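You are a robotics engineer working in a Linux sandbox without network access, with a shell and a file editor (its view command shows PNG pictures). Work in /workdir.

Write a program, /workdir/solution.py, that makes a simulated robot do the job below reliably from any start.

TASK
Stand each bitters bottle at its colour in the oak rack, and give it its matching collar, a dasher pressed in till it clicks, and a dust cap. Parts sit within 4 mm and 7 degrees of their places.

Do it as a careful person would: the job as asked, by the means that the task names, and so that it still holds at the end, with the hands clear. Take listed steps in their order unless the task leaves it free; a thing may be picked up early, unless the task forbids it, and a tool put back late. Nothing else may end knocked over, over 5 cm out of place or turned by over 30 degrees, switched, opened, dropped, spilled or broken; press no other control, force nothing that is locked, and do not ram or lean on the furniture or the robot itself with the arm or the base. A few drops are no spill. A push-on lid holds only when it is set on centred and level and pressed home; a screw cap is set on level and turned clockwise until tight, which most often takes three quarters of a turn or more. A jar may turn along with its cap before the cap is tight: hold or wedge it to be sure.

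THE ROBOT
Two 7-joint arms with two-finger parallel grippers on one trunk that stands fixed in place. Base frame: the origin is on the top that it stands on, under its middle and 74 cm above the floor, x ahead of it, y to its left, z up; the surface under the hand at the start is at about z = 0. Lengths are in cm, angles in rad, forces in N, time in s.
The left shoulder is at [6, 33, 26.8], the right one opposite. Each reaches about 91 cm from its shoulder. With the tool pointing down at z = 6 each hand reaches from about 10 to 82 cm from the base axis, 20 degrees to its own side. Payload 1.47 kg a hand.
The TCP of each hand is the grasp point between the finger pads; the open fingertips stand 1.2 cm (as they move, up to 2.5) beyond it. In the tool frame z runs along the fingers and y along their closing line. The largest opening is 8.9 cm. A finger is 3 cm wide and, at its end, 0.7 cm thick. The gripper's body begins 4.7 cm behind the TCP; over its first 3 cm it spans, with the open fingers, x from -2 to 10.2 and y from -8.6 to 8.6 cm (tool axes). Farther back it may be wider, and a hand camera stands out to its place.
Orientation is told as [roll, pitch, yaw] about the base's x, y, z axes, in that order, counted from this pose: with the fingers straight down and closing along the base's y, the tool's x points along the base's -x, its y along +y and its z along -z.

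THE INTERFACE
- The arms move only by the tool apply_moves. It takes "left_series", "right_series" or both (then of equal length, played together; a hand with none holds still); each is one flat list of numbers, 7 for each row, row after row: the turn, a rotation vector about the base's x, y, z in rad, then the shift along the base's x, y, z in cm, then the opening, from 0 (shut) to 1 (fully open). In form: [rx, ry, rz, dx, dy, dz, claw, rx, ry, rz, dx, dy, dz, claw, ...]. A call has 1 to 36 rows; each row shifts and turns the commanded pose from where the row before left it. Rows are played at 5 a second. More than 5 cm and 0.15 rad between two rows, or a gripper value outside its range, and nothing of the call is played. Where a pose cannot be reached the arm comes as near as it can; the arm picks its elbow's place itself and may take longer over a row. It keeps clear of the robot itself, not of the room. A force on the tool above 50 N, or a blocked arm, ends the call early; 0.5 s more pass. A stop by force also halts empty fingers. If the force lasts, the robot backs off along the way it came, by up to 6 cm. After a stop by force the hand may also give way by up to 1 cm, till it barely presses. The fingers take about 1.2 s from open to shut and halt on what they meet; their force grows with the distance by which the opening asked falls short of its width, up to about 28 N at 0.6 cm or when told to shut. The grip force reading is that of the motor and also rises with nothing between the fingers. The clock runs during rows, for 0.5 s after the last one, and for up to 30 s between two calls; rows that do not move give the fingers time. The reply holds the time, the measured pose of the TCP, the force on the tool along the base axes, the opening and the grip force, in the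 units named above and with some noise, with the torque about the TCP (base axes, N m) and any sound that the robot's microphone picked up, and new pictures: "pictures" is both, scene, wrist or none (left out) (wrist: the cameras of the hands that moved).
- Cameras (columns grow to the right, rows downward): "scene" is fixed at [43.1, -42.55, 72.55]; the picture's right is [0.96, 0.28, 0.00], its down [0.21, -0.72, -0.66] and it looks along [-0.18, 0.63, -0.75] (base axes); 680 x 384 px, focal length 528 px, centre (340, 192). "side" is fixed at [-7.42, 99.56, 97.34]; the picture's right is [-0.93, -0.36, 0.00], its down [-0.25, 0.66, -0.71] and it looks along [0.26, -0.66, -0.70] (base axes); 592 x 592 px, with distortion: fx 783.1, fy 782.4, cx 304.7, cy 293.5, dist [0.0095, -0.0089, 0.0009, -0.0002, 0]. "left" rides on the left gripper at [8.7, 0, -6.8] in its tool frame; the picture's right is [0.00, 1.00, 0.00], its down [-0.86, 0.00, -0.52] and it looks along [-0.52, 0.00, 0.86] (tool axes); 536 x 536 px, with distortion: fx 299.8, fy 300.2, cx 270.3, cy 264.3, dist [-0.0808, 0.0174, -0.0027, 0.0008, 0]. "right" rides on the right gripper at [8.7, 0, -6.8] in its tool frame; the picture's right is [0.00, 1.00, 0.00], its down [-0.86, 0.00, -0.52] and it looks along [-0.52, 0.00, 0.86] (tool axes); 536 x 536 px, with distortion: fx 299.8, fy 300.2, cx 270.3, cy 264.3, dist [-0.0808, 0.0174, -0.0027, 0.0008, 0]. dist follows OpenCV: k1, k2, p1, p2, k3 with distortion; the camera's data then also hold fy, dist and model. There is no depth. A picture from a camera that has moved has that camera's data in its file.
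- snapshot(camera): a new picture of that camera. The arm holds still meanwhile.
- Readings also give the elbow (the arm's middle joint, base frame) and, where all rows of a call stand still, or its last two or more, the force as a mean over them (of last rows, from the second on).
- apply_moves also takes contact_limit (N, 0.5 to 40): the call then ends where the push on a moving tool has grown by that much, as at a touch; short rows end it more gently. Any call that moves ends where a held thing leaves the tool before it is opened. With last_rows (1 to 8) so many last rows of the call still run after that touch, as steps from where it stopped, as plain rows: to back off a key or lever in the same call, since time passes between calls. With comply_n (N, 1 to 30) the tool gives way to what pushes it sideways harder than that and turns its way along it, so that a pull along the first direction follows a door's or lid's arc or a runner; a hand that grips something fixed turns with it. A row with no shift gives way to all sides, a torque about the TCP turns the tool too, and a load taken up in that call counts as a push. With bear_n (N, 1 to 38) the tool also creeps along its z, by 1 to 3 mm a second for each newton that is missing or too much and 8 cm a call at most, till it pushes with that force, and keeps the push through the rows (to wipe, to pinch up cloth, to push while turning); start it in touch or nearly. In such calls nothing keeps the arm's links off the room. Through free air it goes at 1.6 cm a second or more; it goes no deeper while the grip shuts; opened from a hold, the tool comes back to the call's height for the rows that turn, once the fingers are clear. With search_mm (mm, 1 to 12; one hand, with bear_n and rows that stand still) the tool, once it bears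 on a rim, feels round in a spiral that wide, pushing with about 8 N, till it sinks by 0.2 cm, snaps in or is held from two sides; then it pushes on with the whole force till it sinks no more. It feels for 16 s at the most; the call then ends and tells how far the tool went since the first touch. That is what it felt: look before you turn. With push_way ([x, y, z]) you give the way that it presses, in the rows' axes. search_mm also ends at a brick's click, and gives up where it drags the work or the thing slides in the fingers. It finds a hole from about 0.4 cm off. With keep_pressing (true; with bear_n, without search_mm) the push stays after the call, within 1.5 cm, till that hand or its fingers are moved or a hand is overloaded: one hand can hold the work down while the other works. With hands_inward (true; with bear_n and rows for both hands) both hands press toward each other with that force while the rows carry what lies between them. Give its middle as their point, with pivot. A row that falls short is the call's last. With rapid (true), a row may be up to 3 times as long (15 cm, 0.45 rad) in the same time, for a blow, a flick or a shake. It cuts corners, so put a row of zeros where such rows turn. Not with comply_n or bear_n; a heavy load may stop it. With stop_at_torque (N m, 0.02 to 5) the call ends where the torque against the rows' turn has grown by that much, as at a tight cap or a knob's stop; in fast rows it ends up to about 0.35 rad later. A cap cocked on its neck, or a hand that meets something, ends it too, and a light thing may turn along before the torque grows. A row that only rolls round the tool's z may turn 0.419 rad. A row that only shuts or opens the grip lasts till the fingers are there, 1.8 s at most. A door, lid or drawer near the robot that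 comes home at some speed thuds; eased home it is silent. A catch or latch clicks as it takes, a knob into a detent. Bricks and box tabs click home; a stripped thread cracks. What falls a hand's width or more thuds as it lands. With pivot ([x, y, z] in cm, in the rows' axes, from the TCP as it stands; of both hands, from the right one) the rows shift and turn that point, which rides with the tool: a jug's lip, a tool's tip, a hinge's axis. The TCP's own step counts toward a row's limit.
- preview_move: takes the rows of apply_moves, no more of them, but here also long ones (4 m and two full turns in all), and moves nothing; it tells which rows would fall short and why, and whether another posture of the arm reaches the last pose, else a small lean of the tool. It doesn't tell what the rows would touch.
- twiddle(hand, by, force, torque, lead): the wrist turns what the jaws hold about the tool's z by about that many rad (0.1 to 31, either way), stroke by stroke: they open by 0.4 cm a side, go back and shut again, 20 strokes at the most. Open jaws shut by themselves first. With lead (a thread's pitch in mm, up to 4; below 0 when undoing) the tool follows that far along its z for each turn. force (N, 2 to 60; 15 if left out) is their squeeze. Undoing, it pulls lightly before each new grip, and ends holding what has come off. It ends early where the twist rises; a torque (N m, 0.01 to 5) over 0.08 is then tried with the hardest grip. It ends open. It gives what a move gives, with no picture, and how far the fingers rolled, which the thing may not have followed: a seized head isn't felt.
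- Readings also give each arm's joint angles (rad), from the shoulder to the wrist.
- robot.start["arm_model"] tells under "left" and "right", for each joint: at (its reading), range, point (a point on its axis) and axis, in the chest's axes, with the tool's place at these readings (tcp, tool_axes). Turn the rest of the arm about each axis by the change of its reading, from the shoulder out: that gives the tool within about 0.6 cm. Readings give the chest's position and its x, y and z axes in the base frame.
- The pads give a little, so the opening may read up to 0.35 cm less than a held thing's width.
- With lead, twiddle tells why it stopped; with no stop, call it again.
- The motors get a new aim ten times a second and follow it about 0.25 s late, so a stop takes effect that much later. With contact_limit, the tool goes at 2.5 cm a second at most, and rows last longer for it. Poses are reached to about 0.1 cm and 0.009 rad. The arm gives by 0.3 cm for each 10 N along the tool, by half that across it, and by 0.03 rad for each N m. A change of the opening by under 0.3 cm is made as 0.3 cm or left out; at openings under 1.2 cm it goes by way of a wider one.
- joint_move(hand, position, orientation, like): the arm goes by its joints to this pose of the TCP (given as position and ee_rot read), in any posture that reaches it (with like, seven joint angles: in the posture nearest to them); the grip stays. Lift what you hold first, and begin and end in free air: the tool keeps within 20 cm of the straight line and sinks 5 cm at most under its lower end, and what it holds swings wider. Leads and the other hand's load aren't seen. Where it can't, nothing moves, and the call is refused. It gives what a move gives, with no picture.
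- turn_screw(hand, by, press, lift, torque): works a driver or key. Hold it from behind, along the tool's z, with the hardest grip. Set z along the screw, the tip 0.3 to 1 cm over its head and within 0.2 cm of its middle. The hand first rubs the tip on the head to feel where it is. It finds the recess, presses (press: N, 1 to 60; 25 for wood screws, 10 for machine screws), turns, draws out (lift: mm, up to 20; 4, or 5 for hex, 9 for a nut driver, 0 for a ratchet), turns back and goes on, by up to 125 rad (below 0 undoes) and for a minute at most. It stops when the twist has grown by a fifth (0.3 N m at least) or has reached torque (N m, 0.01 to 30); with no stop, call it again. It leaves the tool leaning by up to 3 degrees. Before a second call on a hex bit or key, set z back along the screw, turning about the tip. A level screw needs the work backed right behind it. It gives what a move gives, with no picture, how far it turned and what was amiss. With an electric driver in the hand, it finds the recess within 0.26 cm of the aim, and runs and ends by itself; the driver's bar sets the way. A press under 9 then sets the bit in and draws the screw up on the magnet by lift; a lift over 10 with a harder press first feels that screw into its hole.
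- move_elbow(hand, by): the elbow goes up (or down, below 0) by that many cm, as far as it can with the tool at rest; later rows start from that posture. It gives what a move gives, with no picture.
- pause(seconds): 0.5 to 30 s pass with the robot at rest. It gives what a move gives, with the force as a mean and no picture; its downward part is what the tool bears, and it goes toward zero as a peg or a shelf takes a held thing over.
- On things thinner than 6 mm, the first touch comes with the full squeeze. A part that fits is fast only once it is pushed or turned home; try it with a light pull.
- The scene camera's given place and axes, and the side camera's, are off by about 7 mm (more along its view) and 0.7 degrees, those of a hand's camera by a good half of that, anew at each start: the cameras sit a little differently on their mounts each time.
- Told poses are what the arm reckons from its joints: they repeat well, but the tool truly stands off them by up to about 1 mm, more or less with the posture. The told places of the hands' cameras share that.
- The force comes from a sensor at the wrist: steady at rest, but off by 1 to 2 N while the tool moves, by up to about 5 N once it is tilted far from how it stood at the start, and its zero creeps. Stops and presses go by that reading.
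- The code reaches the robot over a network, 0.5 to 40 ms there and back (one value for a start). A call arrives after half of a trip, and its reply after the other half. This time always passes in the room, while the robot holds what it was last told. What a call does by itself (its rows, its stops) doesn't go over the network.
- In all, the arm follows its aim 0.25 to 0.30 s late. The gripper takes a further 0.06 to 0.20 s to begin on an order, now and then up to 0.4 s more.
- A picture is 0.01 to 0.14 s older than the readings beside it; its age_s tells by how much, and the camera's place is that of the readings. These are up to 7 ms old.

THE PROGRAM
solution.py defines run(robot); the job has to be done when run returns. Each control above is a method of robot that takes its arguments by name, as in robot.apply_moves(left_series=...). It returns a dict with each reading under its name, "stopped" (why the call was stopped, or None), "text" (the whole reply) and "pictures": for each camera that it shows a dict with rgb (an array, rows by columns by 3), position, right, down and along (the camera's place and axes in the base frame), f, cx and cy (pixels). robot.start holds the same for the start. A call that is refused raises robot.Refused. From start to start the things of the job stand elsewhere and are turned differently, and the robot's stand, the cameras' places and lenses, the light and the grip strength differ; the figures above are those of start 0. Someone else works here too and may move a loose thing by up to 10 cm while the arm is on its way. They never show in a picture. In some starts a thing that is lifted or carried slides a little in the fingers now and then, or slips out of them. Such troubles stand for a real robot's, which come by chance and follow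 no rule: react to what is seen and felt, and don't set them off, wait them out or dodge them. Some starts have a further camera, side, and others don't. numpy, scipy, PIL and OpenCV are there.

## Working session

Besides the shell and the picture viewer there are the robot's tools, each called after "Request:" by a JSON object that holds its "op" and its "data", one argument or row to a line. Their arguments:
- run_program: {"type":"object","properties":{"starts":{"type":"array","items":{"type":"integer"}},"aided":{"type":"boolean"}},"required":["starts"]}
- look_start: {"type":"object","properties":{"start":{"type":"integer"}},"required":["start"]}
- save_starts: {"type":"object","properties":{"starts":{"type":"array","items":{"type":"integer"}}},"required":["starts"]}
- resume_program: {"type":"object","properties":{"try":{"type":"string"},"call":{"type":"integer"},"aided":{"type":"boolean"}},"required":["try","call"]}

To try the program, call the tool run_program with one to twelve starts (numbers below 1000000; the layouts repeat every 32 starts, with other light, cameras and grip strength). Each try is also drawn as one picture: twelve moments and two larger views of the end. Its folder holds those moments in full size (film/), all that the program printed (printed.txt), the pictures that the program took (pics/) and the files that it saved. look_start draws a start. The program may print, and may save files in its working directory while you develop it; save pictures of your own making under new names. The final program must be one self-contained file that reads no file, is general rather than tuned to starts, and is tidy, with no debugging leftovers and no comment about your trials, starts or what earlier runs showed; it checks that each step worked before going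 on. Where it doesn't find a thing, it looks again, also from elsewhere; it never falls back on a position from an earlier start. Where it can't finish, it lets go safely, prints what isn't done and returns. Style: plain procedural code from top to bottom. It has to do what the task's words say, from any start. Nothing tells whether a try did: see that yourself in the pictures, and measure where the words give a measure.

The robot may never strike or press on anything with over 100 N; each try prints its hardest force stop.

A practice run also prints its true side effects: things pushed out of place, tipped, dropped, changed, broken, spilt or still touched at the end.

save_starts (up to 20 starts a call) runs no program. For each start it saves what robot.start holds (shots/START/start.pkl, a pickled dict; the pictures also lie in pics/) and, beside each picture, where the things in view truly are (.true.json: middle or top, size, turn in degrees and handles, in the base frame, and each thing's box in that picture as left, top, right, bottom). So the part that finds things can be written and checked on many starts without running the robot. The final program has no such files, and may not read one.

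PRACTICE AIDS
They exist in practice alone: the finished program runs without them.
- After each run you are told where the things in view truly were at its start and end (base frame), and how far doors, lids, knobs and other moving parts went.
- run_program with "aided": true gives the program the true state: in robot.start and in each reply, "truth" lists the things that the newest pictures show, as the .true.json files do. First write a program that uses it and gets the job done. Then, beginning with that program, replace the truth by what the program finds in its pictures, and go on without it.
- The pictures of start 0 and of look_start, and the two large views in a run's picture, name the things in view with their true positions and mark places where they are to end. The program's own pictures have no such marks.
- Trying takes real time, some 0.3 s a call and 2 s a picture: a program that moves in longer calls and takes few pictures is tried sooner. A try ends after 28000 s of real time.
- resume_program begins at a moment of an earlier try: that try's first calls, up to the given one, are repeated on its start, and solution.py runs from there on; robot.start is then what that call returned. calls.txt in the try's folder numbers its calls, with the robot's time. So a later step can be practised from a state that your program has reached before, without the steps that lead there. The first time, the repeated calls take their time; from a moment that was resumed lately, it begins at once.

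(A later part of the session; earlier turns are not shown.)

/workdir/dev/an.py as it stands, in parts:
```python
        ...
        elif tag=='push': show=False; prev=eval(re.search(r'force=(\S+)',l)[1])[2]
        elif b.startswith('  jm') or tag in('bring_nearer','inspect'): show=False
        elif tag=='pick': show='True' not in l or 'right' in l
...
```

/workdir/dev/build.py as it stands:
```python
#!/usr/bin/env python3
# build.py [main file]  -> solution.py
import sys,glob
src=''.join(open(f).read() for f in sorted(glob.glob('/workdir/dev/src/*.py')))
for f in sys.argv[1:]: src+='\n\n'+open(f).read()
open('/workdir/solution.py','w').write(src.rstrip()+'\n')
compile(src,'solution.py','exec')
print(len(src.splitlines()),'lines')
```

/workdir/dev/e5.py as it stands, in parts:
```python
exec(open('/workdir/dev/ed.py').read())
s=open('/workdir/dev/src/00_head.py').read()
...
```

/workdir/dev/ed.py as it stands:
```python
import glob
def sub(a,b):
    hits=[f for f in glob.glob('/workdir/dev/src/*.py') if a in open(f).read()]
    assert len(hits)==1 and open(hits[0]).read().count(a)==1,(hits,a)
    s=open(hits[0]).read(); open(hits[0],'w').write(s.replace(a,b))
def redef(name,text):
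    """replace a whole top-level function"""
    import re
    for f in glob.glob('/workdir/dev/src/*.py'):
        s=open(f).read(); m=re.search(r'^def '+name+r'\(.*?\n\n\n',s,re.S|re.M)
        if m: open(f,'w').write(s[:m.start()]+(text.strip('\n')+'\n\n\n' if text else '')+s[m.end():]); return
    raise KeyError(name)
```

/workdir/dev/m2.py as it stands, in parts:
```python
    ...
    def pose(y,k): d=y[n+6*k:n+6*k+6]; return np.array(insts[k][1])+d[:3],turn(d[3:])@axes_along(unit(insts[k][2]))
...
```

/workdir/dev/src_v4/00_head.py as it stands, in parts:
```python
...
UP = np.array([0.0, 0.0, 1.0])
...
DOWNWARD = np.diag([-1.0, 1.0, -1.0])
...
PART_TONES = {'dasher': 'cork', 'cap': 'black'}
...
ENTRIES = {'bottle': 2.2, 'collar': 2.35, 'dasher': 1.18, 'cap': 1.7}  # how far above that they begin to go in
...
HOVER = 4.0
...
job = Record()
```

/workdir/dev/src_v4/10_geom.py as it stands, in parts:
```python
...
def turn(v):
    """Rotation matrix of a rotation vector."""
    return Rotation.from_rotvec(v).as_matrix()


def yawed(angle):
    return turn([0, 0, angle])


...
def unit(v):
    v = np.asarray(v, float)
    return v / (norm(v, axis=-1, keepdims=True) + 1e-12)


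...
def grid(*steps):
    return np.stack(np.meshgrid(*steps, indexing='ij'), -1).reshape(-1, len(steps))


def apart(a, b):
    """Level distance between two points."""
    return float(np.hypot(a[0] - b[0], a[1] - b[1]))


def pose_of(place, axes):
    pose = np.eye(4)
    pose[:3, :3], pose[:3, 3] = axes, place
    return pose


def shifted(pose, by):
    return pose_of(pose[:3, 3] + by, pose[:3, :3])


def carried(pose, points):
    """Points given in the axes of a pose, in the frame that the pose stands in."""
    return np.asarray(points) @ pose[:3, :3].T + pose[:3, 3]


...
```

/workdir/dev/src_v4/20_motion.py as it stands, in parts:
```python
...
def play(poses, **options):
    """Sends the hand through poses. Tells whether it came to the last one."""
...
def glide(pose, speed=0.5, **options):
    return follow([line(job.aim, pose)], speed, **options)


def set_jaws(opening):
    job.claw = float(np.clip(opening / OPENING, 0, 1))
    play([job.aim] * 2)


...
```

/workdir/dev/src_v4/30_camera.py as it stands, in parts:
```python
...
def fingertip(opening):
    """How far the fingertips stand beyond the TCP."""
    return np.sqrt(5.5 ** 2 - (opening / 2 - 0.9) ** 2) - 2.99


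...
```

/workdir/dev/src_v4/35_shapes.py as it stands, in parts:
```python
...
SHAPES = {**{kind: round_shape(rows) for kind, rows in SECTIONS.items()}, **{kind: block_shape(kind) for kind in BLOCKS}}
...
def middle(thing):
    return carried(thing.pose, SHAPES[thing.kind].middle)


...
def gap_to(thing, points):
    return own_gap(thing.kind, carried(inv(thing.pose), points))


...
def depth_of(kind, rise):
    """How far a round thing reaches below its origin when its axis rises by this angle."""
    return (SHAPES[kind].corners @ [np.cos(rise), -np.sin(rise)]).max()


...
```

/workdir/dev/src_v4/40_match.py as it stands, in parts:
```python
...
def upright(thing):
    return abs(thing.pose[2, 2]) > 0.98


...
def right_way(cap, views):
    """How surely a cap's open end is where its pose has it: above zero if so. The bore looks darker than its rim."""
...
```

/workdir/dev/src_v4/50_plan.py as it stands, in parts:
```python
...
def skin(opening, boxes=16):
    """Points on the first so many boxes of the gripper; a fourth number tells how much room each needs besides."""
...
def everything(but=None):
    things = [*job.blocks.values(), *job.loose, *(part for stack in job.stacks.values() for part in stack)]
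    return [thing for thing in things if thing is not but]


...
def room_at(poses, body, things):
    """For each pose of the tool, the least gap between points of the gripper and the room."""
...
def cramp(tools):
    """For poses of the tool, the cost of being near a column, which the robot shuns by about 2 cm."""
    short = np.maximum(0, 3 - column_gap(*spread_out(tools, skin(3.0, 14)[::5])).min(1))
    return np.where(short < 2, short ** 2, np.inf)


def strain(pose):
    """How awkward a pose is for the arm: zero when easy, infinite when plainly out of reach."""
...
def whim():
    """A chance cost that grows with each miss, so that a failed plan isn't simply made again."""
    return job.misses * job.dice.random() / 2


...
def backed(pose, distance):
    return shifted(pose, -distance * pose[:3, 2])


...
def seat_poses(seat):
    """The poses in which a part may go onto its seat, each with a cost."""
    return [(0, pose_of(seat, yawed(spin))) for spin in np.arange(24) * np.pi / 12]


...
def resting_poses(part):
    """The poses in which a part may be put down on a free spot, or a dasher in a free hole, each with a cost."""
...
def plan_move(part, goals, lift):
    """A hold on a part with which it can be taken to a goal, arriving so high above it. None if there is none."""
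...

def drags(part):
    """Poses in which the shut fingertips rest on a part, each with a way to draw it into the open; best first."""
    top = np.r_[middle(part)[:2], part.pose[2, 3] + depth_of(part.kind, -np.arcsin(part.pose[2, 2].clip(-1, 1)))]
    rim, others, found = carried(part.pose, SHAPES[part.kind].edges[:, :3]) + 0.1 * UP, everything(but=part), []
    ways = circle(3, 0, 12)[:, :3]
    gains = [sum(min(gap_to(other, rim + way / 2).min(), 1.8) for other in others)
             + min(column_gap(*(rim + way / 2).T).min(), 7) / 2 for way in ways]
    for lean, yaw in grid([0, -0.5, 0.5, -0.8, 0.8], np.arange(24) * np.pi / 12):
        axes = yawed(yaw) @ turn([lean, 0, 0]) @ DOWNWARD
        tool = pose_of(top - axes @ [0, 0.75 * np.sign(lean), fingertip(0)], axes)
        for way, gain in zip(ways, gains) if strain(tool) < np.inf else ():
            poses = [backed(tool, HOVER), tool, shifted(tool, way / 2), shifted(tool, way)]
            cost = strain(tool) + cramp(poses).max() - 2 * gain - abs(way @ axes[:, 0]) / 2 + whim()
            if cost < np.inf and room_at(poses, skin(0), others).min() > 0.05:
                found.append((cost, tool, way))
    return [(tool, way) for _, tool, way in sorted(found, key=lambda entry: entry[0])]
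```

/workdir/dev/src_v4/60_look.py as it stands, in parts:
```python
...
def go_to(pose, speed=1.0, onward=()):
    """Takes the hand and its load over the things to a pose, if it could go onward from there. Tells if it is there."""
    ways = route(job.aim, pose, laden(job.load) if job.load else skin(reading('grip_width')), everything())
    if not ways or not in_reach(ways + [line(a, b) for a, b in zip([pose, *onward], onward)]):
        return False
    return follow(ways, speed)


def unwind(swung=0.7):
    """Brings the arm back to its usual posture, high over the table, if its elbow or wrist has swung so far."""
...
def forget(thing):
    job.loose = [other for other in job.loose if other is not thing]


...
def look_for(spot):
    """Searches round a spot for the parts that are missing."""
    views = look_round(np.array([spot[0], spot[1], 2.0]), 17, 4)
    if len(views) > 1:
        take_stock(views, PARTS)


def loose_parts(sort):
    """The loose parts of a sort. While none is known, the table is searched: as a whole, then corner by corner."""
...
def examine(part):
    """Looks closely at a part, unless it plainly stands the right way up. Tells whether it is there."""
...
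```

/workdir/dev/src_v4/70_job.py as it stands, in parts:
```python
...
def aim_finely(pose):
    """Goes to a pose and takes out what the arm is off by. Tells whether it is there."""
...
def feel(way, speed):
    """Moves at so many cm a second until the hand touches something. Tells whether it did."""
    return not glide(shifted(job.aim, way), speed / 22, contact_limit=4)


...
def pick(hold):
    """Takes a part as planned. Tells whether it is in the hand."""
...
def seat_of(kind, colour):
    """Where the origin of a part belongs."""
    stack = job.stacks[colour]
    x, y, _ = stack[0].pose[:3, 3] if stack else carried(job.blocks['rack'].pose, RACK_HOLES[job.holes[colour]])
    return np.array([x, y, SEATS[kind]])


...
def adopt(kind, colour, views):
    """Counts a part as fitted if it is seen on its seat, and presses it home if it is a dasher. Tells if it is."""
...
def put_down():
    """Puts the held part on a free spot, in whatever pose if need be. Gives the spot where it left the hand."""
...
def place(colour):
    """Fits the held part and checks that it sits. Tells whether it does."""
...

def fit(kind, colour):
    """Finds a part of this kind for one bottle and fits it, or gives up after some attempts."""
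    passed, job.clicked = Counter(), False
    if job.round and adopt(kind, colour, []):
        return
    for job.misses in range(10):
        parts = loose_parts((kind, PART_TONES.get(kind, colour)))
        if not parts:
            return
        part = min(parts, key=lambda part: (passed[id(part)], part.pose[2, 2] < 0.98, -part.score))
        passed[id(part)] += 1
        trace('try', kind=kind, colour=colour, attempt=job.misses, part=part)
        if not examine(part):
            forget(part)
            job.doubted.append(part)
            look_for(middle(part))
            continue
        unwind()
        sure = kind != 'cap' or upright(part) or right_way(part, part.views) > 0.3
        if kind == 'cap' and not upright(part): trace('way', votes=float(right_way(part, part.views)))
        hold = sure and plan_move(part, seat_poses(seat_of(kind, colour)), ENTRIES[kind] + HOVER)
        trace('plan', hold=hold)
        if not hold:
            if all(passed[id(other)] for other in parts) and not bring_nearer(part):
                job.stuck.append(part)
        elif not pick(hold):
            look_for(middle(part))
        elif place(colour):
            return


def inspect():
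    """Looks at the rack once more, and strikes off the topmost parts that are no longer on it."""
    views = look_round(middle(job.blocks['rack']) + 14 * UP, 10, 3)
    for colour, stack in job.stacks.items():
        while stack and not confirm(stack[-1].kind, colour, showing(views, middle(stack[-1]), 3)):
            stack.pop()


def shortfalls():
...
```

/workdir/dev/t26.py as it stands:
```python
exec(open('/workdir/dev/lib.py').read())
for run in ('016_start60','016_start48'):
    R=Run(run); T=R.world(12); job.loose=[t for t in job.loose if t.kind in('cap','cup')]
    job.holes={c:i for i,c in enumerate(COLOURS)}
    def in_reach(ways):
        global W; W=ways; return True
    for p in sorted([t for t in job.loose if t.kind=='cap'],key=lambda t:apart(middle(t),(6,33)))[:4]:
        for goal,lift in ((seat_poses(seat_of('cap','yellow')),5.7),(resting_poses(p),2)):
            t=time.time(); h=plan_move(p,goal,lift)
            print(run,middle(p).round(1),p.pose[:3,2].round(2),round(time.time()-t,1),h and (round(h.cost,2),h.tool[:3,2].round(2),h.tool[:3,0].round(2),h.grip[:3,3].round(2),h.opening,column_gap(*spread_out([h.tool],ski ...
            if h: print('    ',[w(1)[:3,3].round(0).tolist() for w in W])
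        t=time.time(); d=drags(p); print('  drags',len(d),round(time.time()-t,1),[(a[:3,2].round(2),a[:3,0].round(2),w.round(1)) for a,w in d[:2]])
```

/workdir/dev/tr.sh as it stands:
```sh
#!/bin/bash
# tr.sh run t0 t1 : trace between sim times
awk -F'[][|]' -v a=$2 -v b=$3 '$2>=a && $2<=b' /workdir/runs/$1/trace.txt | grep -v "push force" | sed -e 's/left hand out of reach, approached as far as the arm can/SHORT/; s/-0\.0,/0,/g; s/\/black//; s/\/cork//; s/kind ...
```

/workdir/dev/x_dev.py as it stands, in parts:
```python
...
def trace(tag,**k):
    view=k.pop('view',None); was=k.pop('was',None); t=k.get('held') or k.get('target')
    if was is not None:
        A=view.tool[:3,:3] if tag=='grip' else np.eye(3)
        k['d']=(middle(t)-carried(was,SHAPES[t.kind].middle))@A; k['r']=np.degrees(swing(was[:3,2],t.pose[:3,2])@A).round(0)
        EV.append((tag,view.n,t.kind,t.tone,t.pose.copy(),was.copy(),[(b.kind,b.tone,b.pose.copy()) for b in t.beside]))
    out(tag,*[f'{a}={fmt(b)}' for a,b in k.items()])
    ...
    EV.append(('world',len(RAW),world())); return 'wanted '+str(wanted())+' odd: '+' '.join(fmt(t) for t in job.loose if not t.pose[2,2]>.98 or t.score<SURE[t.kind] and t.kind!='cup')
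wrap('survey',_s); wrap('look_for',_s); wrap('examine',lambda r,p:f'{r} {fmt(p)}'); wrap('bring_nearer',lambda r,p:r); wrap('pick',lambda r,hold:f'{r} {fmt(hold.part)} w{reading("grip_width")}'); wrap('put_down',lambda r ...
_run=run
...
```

```bash
cd /workdir/dev; ./tr.sh 017_start60 840 1700 150 | grep -v "^\[[0-9|]*\] \(carry\|grip\|seat\|sits\|probe\)" | head -110
```

```text
[850|496] try cap orange attempt=0 cap@[17.73,40.63,0.8]a[-0.47,-0.88,-0.01]s0.70
[875|507] examine views70-73 14s True cap@[17.76,40.64,0.81]a[-0.48,-0.88,-0.0]s0.59
[875|507] way votes=0.00
[875|507] plan False
[875|507] try cap orange attempt=1 cap@[18.48,42.51,0.8]a[-0.95,0.3,0.01]s0.69
[901|517] examine views73-76 14s True cap@[18.5,42.52,0.83]a[-0.95,0.3,0.0]s0.66
[907|520]   jm [ 0.9 -0.6 -0.2  2.4 -0.1  1.4  0.1]
[908|520] way votes=0.99
[908|520] plan None
[917|523] nudge z=[0,-0.48,-0.88] x=[1.0,0,0.0] way=[-2.6,1.5,0.0]
[932|533]   jm [ 0.6 -0.6  0.   2.4  0.   1.4 -0. ]
[954|545] look_for views76-80 19s wanted {('cup', 'copper'): 1} odd: cap@[17.74,40.65,0.8]a[-0.48,-0.88,-0.0]s0.69 cap/black@[18.5,42.5,0.81]a[-0.95,0
[954|545] bring_nearer views76-80 33s True
[954|545] try cap orange attempt=2 cap@[18.5,42.5,0.81]a[-0.95,0.32,0.0]s0.66
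[980|555] examine views80-83 18s True cap@[18.5,42.5,0.83]a[-0.95,0.32,-0.01]s0.63
[986|558]   jm [ 0.7 -0.6 -0.1  2.4 -0.   1.4  0. ]
[986|558] way votes=1.00
[986|558] plan None
[998|561] nudge z=[0.0,-0.48,-0.88] x=[-1.0,0.0,0.0] way=[-1.5,2.6,0.0]
[1032|580] look_for views83-87 17s wanted {('cup', 'copper'): 1} odd: cap@[17.72,40.62,0.8]a[-0.47,-0.88,-0.0]s0.69 cap/black@[18.45,42.51,0.8]a[-0.95
[1032|580] bring_nearer views83-87 32s True
[1032|580] try cap orange attempt=3 cap@[18.45,42.51,0.8]a[-0.95,0.32,-0.0]s0.67
[1058|590] examine views87-90 16s True cap@[18.45,42.52,0.84]a[-0.94,0.34,-0.01]s0.63
[1064|593]   jm [ 0.7 -0.6 -0.1  2.4 -0.   1.4  0. ]
[1064|593] way votes=1.00
[1064|593] plan None
[1073|596] nudge z=[0,-0.48,-0.88] x=[1.0,0,0.0] way=[-1.5,2.6,0.0]
[1088|606]   jm [ 0.5 -0.6  0.1  2.4  0.   1.4 -0. ]
[1110|618] look_for views90-94 17s wanted {('cup', 'copper'): 1} odd: cap@[17.72,40.62,0.8]a[-0.45,-0.89,-0.0]s0.68 cap/black@[18.47,42.47,0.84]a[-0.9
[1110|618] bring_nearer views90-94 30s True
[1110|618] try cap orange attempt=4 cap@[18.47,42.47,0.84]a[-0.94,0.33,-0.0]s0.67
[1136|628] examine views94-97 15s True cap@[18.47,42.51,0.89]a[-0.94,0.34,-0.0]s0.64
[1141|631]   jm [ 0.7 -0.6 -0.   2.4 -0.   1.4  0. ]
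[1142|631] way votes=1.00
[1142|631] plan None
[1151|634] nudge z=[0,-0.72,-0.7] x=[1.0,0,0.0] way=[-2.6,1.5,0.0]
[1167|644]   jm [ 0.5 -0.6  0.1  2.4  0.   1.4 -0.1]
[1189|656] look_for views97-101 20s wanted {('cup', 'copper'): 1} odd: cap@[17.72,40.57,0.8]a[-0.44,-0.9,-0.01]s0.67 cap/black@[18.51,42.31,0.8]a[-0.9
[1189|656] bring_nearer views97-101 33s True
[1189|656] try cap orange attempt=5 cap@[18.51,42.31,0.8]a[-0.93,0.37,0.0]s0.65
[1215|666] examine views101-104 18s True cap@[18.5,42.35,0.85]a[-0.92,0.4,-0.01]s0.65
[1220|669]   jm [ 0.6 -0.6 -0.   2.4 -0.   1.4  0. ]
[1221|669] way votes=1.56
[1221|669] plan None
[1233|672] nudge z=[0.0,-0.48,-0.88] x=[-1.0,0.0,0.0] way=[-2.6,1.5,0.0]
[1267|691] look_for views104-108 17s wanted {('cup', 'copper'): 1} odd: cap@[17.68,40.54,0.81]a[-0.42,-0.91,-0.0]s0.68 cap/black@[18.45,42.3,0.83]a[-0
[1267|691] bring_nearer views104-108 33s True
[1267|691] try cap orange attempt=6 cap@[18.45,42.3,0.83]a[-0.92,0.4,0.0]s0.66
[1294|701] examine views108-111 15s True cap@[18.46,42.32,0.85]a[-0.91,0.42,-0.0]s0.65
[1299|704]   jm [ 0.6 -0.6 -0.   2.4 -0.   1.4  0. ]
[1300|704] way votes=1.60
[1300|704] plan None
[1309|707] nudge z=[0.12,-0.46,-0.88] x=[0.97,0.26,0.0] way=[-2.6,1.5,0.0]
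[1339|725] look_for views111-115 15s wanted {('cup', 'copper'): 1} odd: cap@[17.68,40.54,0.8]a[-0.42,-0.91,-0.0]s0.67 cap/black@[18.61,42.22,0.83]a[-0
[1339|725] bring_nearer views111-115 28s True
[1339|725] try cap orange attempt=7 cap@[18.61,42.22,0.83]a[-0.92,0.39,0.01]s0.64
[1365|735] examine views115-118 15s True cap@[18.63,42.22,0.85]a[-0.92,0.4,-0.01]s0.64
[1365|735] way votes=1.57
[1365|735] plan None
[1375|738] nudge z=[0.19,-0.69,-0.7] x=[0.97,0.26,0.0] way=[-3.0,0.0,0.0]
[1390|748]   jm [ 0.3 -0.6  0.2  2.4  0.1  1.4 -0.1]
[1412|760] look_for views118-122 21s wanted {('cup', 'copper'): 1} odd: cap@[17.65,40.44,0.81]a[-0.41,-0.91,-0.0]s0.68 cap/black@[18.73,42.03,0.81]a[-
[1412|760] bring_nearer views118-122 38s True
[1412|760] try cap orange attempt=8 cap@[18.73,42.03,0.81]a[-0.93,0.37,0.01]s0.64
[1438|770] examine views122-125 19s True cap@[18.71,42.03,0.83]a[-0.92,0.4,0.0]s0.66
[1444|773]   jm [ 0.6 -0.6 -0.   2.4 -0.   1.4  0. ]
[1445|773] way votes=1.57
[1445|773] plan None
[1453|776] nudge z=[0.24,-0.42,-0.88] x=[0.87,0.5,0.0] way=[-3.0,0.0,0.0]
[1484|795] look_for views125-129 17s wanted {('cup', 'copper'): 1} odd: cap@[17.61,40.37,0.81]a[-0.4,-0.92,-0.01]s0.68 cap/black@[18.73,42.01,0.81]a[-
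[1484|795] bring_nearer views125-129 32s True
[1484|795] try cap orange attempt=9 cap@[18.73,42.01,0.81]a[-0.93,0.36,0.0]s0.63
[1510|805] examine views129-132 18s True cap@[18.74,42.02,0.85]a[-0.92,0.4,0.0]s0.65
[1510|805] way votes=1.58
[1510|805] plan None
[1519|808] nudge z=[0.36,-0.62,-0.7] x=[0.87,0.5,0.0] way=[-2.6,-1.5,0.0]
[1535|818]   jm [ 0.4 -0.6  0.1  2.4  0.1  1.4 -0.1]
[1557|830] look_for views132-136 18s wanted {('cup', 'copper'): 1} odd: cap@[17.47,40.07,0.81]a[-0.46,-0.89,-0.0]s0.70 cap/black@[18.79,41.51,0.8]a[-0
[1557|830] bring_nearer views132-136 33s True
[1557|830] try cap red attempt=0 cap@[17.47,40.07,0.81]a[-0.46,-0.89,-0.0]s0.70
[1557|830] examine views136-136 0s True cap@[17.47,40.07,0.81]a[-0.46,-0.89,-0.0]s0.70
[1557|830] way votes=0.00
[1557|830] plan False
[1557|830] try cap red attempt=1 cap@[18.79,41.51,0.8]a[-0.94,0.35,0.03]s0.63
[1583|840] examine views136-139 15s True cap@[18.79,41.51,0.82]a[-0.92,0.39,0.02]s0.66
[1588|843]   jm [ 0.7 -0.6 -0.   2.4 -0.   1.4  0. ]
[1589|843] way votes=1.57
[1589|843] plan None
[1592|844] bring_nearer views139-139 4s False
[1592|844] try cap red attempt=2 cap@[17.47,40.07,0.81]a[-0.46,-0.89,-0.0]s0.70
[1592|844] examine views139-139 0s True cap@[17.47,40.07,0.81]a[-0.46,-0.89,-0.0]s0.70
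[1592|844] way votes=0.00
[1592|844] plan False
[1602|849] last target=cap@[17.47,40.07,0.81]a[-0.46,-0.89,-0.0]s0.65 d=[0.0,0.0,0.0] r=[0.0,0.0,0.0]
[1610|855] pick views139-140 8s False cap@[17.79,40.61,0.83]a[-0.48,-0.87,-0.04]s0.70 w3.08
[1632|867] look_for views140-144 14s wanted {('cup', 'copper'): 1} odd: cap@[18.78,41.51,0.8]a[-0.94,0.34,0.04]s0.64 cap/black@[17.53,40.17,0.8]a[0.44
[1632|867] bring_nearer views139-144 24s True
[1632|867] try cap red attempt=3 cap@[17.53,40.17,0.8]a[0.44,0.9,-0.01]s0.68
[1657|877] examine views144-147 15s True cap@[17.52,40.1,0.81]a[0.48,0.88,0.02]s0.64
[1657|877] way votes=0.00
[1657|877] plan False
[1666|882] last target=cap@[17.62,40.2,0.81]a[0.48,0.88,0.02]s0.60 d=[0.1,0.1,0.0] r=[0.0,0.0,0.0]
[1676|888] pick views147-148 13s True cap@[17.52,40.11,0.77]a[0.47,0.88,0.01]s0.64 w1.64
[1690|893] put_down views148-148 12s [29.24,10.99,0.8]
```

```bash
cd /workdir/dev; ./tr.sh 017_start48 815 1130 160 | grep -v "^\[[0-9|]*\] \(carry\|grip\|seat\|sits\|probe\)" | head -60
```

```text
[819|497]   jm [ 0.8 -0.6 -0.2  2.4 -0.1  1.4  0.1]
[820|499] plan cost1.06 z[-0.45,0.21,-0.87] x[0.79,-0.36,-0.5] grip[1.4,0.0,3.02][-0.5,0,-0.87] w1.7/3.1
[827|502] last target=cap@[18.73,40.41,1.1]as0.39 d=[-0.1,0.0,0.0] r=[0.0,0.0,0.0]
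[827|502] pick views69-70 5s False cap@[18.83,40.41,1.1]as0.74 w3.07
[848|514] look_for views70-74 13s wanted {('cup', 'copper'): 2} odd: cap@[16.36,25.2,0.86]a[1.0,-0.07,0.02]s0.68 cap/black@[15.39,27.4,0.88]a[-1.0,0.04,-0.01]s0
[848|514] try cap yellow attempt=1 cap@[18.85,40.36,1.1]as0.79
[848|514] examine views74-74 0s True cap@[18.85,40.36,1.1]as0.79
[848|516] plan cost1.25 z[-0.39,0.32,-0.87] x[0.67,-0.55,-0.5] grip[1.4,0.0,3.02][-0.5,0,-0.87] w1.7/3.1
[858|519] last target=cap@[18.75,40.46,1.1]as0.57 d=[-0.1,0.1,0.0] r=[0.0,0.0,0.0]
[867|524] pick views74-75 10s True cap@[18.78,40.43,1.1]as0.79 w1.68
[883|534] try cap orange attempt=0 cap@[15.39,27.4,0.88]a[-1.0,0.04,-0.01]s0.72
[900|543] examine views77-80 10s True cap@[15.32,27.38,0.82]a[-1.0,0.04,-0.0]s0.68
[900|543] way votes=0.78
[900|543] plan None
[900|543] try cap orange attempt=1 cap@[16.36,25.2,0.86]a[1.0,-0.07,0.02]s0.68
[925|553] examine views80-83 14s True cap@[16.27,25.18,0.84]a[1.0,-0.08,0.03]s0.64
[925|553] way votes=0.00
[925|553] plan False
[928|554] bring_nearer views83-83 3s False
[928|554] try cap orange attempt=2 cap@[15.32,27.38,0.82]a[-1.0,0.04,-0.0]s0.68
[928|554] examine views83-83 0s True cap@[15.32,27.38,0.82]a[-1.0,0.04,-0.0]s0.68
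[928|554] way votes=0.78
[928|554] plan None
[936|557] nudge z=[-0.34,-0.34,-0.88] x=[0.71,-0.71,0.0] way=[0.0,3.0,0.0]
[963|576] look_for views83-87 14s wanted {('cup', 'copper'): 2} odd: cap@[16.21,25.19,0.82]a[0.99,-0.13,0.0]s0.60 cap/black@[15.23,27.81,0.81]a[-0.99,0.1,0.01]s
[963|576] bring_nearer views83-87 27s True
[963|576] try cap orange attempt=3 cap@[15.23,27.81,0.81]a[-0.99,0.1,0.01]s0.77
[977|585] examine views87-90 10s True cap@[15.25,27.84,0.8]a[-1.0,0.05,-0.01]s0.73
[977|585] way votes=1.59
[977|585] plan None
[986|588] nudge z=[-0.12,0.46,-0.88] x=[0.97,0.26,0.0] way=[0.0,3.0,0.0]
[1013|607] look_for views90-94 14s wanted {('cup', 'copper'): 2} odd: cap@[16.19,25.17,0.82]a[0.99,-0.12,-0.0]s0.62 cap/black@[15.24,29.3,0.83]a[-1.0,0.03,-0.01
[1013|607] bring_nearer views90-94 28s True
[1013|607] try cap orange attempt=4 cap@[15.24,29.3,0.83]a[-1.0,0.03,-0.01]s0.79
[1032|616] examine views94-97 12s True cap@[15.28,29.3,0.87]a[-1.0,0.02,0.01]s0.68
[1032|616] way votes=2.52
[1032|616] plan None
[1039|621] last target=cap@[15.28,29.3,0.87]a[-1.0,0.02,0.01]s0.54 d=[0.0,0.0,0.0] r=[0.0,0.0,0.0]
[1048|625] pick views97-98 10s True cap@[15.29,29.29,0.86]a[-1.0,0.01,0.01]s0.68 w1.68
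[1060|630] put_down views98-98 9s [32.57,-0.53,1.84]
[1084|642] look_for views98-102 15s wanted {('cup', 'copper'): 2} odd: cap@[16.19,25.17,0.82]a[0.99,-0.12,-0.0]s0.62 cap/black@[32.61,-0.64,0.9]a[-0.75,-0.66,-0
[1084|642] bring_nearer views97-102 35s True
[1084|642] try cap orange attempt=5 cap@[32.61,-0.64,0.9]a[-0.75,-0.66,-0.03]s0.73
[1105|651] examine views102-105 12s True cap@[32.64,-0.62,0.91]a[-0.74,-0.67,-0.01]s0.81
[1105|651] way votes=1.76
[1105|653] plan cost2.20 z[0.2,0.18,-0.96] x[-0.71,-0.65,-0.27] grip[-1.35,0,2.65][0.97,0.0,-0.26] w1.7/3.1
[1113|656] last target=cap@[32.64,-0.62,0.91]a[-0.74,-0.67,-0.01]s0.81 d=[0.0,0.0,0.0] r=[0.0,0.0,0.0]
[1124|662] pick views105-106 11s True cap@[32.64,-0.63,0.91]a[-0.73,-0.68,0.01]s0.81 w1.65
```

```bash
cd /workdir/dev; cat > e1.py <<'E'
exec(open('/workdir/dev/ed.py').read())
f='/workdir/dev/src/50_plan.py'; s=open(f).read(); i=s.index('def drags(part)')
s=s[:i]+'''def rolls(part):
    """Poses in which the shut fingertips rest on a lying part, each with a way to roll it clear; best first."""
    top = np.r_[middle(part)[:2], part.pose[2, 3] + depth_of(part.kind, -np.arcsin(part.pose[2, 2]))]
    rim, others, found = carried(part.pose, SHAPES[part.kind].edges[:, :3]) + 0.1 * UP, everything(but=part), []
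    for way in np.outer([-3, 3], unit(np.cross(part.pose[:3, 2], UP))):
        gain = sum(min(gap_to(other, rim + way / 2).min(), 1.8) - min(gap_to(other, rim).min(), 1.8) for other in others)
        for lean, yaw in grid([0, -0.3, 0.3, -0.55, 0.55, -0.8, 0.8], np.arange(24) * np.pi / 12):
            axes = yawed(yaw) @ turn([lean, 0, 0]) @ DOWNWARD
            tool = pose_of(top - axes @ [0, 0.75 * np.sign(lean), fingertip(0)], axes)
            poses = [backed(tool, HOVER), tool, shifted(tool, way / 2), shifted(tool, way)]
            cost = strain(tool) + cramp(poses).max() - 3 * gain - abs(way @ axes[:, 0]) + whim()
            if gain > -0.2 and cost < np.inf and room_at(poses, skin(0), others).min() > 0.05:
                found.append((cost, tool, way))
    return [(tool, way) for _, tool, way in sorted(found, key=lambda entry: entry[0])]


'''
open(f,'w').write(s)
redef('nudge','''
def roll_clear(part):
    """Rolls a lying part a little way, with the shut fingertips on its top. Tells whether there was a way to try."""
    set_jaws(0)
    for tool, way in rolls(part)[:30]:
        if go_to(backed(tool, HOVER), onward=[tool, shifted(tool, way)]):
            trace('nudge', z=tool[:3, 2], x=tool[:3, 0], way=way)
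            if aim_finely(shifted(tool, 0.6 * UP)) and feel(-UP, 0.9):
                play([shifted(job.aim, -0.08 * UP)])
                glide(shifted(job.aim, way), 0.06)
            glide(backed(job.aim, HOVER), 0.3)
            return True
    return False
''')
redef('bring_nearer','''
def loosen(parts):
    """Moves one of some parts to where it is easier to take. Gives the spot, or None if there is no way to."""
    for part in parts:
        hold = plan_move(part, resting_poses(part), 2)
        if hold:
            return put_down() if pick(hold) else middle(part)
    for part in parts:
        if not upright(part) and roll_clear(part):
            forget(part)
            return middle(part)
    return None
''')
redef('fit','''
def fit(kind, colour):
    """Finds a part of this kind for one bottle and fits it, or gives up after some attempts."""
    def attempts_on(part):
        return sum(apart(spot, middle(part)) < 1 for spot in tried)

    tried, job.clicked = [], False
    if job.round and adopt(kind, colour, []):
        return
    for job.misses in range(10):
        parts = loose_parts((kind, PART_TONES.get(kind, colour)))
        if not parts:
            return
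        parts.sort(key=lambda part: (attempts_on(part), part.pose[2, 2] < 0.98, -part.score))
        part = parts[0]
        trace('try', kind=kind, colour=colour, attempt=job.misses, part=part)
        found = examine(part)
        tried.append(middle(part))
        if not found:
            forget(part)
            job.doubted.append(part)
            look_for(middle(part))
            continue
        unwind()
        sure = kind != 'cap' or upright(part) or right_way(part, part.views) > 0.3
        if kind == 'cap' and not upright(part): trace('way', votes=float(right_way(part, part.views)))
        hold = sure and plan_move(part, seat_poses(seat_of(kind, colour)), ENTRIES[kind] + HOVER)
        trace('plan', hold=hold)
        if hold and not pick(hold):
            look_for(middle(part))
        elif hold and place(colour):
            return
        elif not hold and all(map(attempts_on, parts)):
            spot = loosen(parts)
            if spot is None:
                job.stuck += parts
            else:
                look_for(spot)
''')
E
python3 e1.py; sed -i "s/wrap('bring_nearer',lambda r,p:r)/wrap('loosen',lambda r,p:fmt(r))/" x_dev.py; sed -i "s/tag in('bring_nearer','inspect')/tag in('inspect',)/" an.py; sed -i 's/d=drags(p)/d=[] if upright(p) else rolls(p)/' t26.py; python3 t26.py | grep drags; python3 build.py x_dev.py
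```

```text
  drags 0 0.0 []
  drags 0 0.1 []
  drags 0 0.0 []
  drags 0 0.2 []
  drags 5 0.1 [(array([-0.37, -0.37, -0.85]), array([ 0.71, -0.71,  0.  ]), array([ 0.5,  3. , -0. ])), (array([-0.37, -0.37, -0.85]), array([-0.71,  0.71,  0.  ]), array([ 0.5,  3. , -0. ]))]
  drags 0 0.1 []
  drags 0 0.0 []
  drags 0 0.0 []
1573 lines
```

```bash
cd /workdir/dev; python3 - <<'E'
exec(open('/workdir/dev/ed.py').read())
sub("[0, 0.75 * np.sign(lean), fingertip(0)]","[0, -0.75 * np.sign(lean), fingertip(0)]")
E
python3 t26.py | grep drags; python3 build.py x_dev.py
```

```text
  drags 0 0.0 []
  drags 60 0.1 [(array([-0.26, -0.45, -0.85]), array([ 0.87, -0.5 ,  0.  ]), array([-2.6,  1.4,  0. ])), (array([-0.26, -0.45, -0.85]), array([-0.87,  0.5 ,  0.  ]), array([-2.6,  1.4,  0. ]))]
  drags 0 0.0 []
  drags 6 0.2 [(array([-0.5 , -0.14, -0.85]), array([-0.26,  0.97,  0.  ]), array([ 1. ,  2.8, -0. ])), (array([-0.5 , -0.14, -0.85]), array([ 0.26, -0.97,  0.  ]), array([ 1. ,  2.8, -0. ]))]
  drags 33 0.1 [(array([-0.69,  0.19, -0.7 ]), array([0.26, 0.97, 0.  ]), array([ 0.5,  3. , -0. ])), (array([-0.69,  0.19, -0.7 ]), array([-0.26, -0.97,  0.  ]), array([ 0.5,  3. , -0. ]))]
  drags 16 0.1 [(array([-0.52,  0.  , -0.85]), array([-0., -1.,  0.]), array([-0.1, -3. ,  0. ])), (array([-0.5 ,  0.14, -0.85]), array([0.26, 0.97, 0.  ]), array([-0.1, -3. ,  0. ]))]
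  drags 0 0.0 []
  drags 0 0.0 []
1573 lines
```

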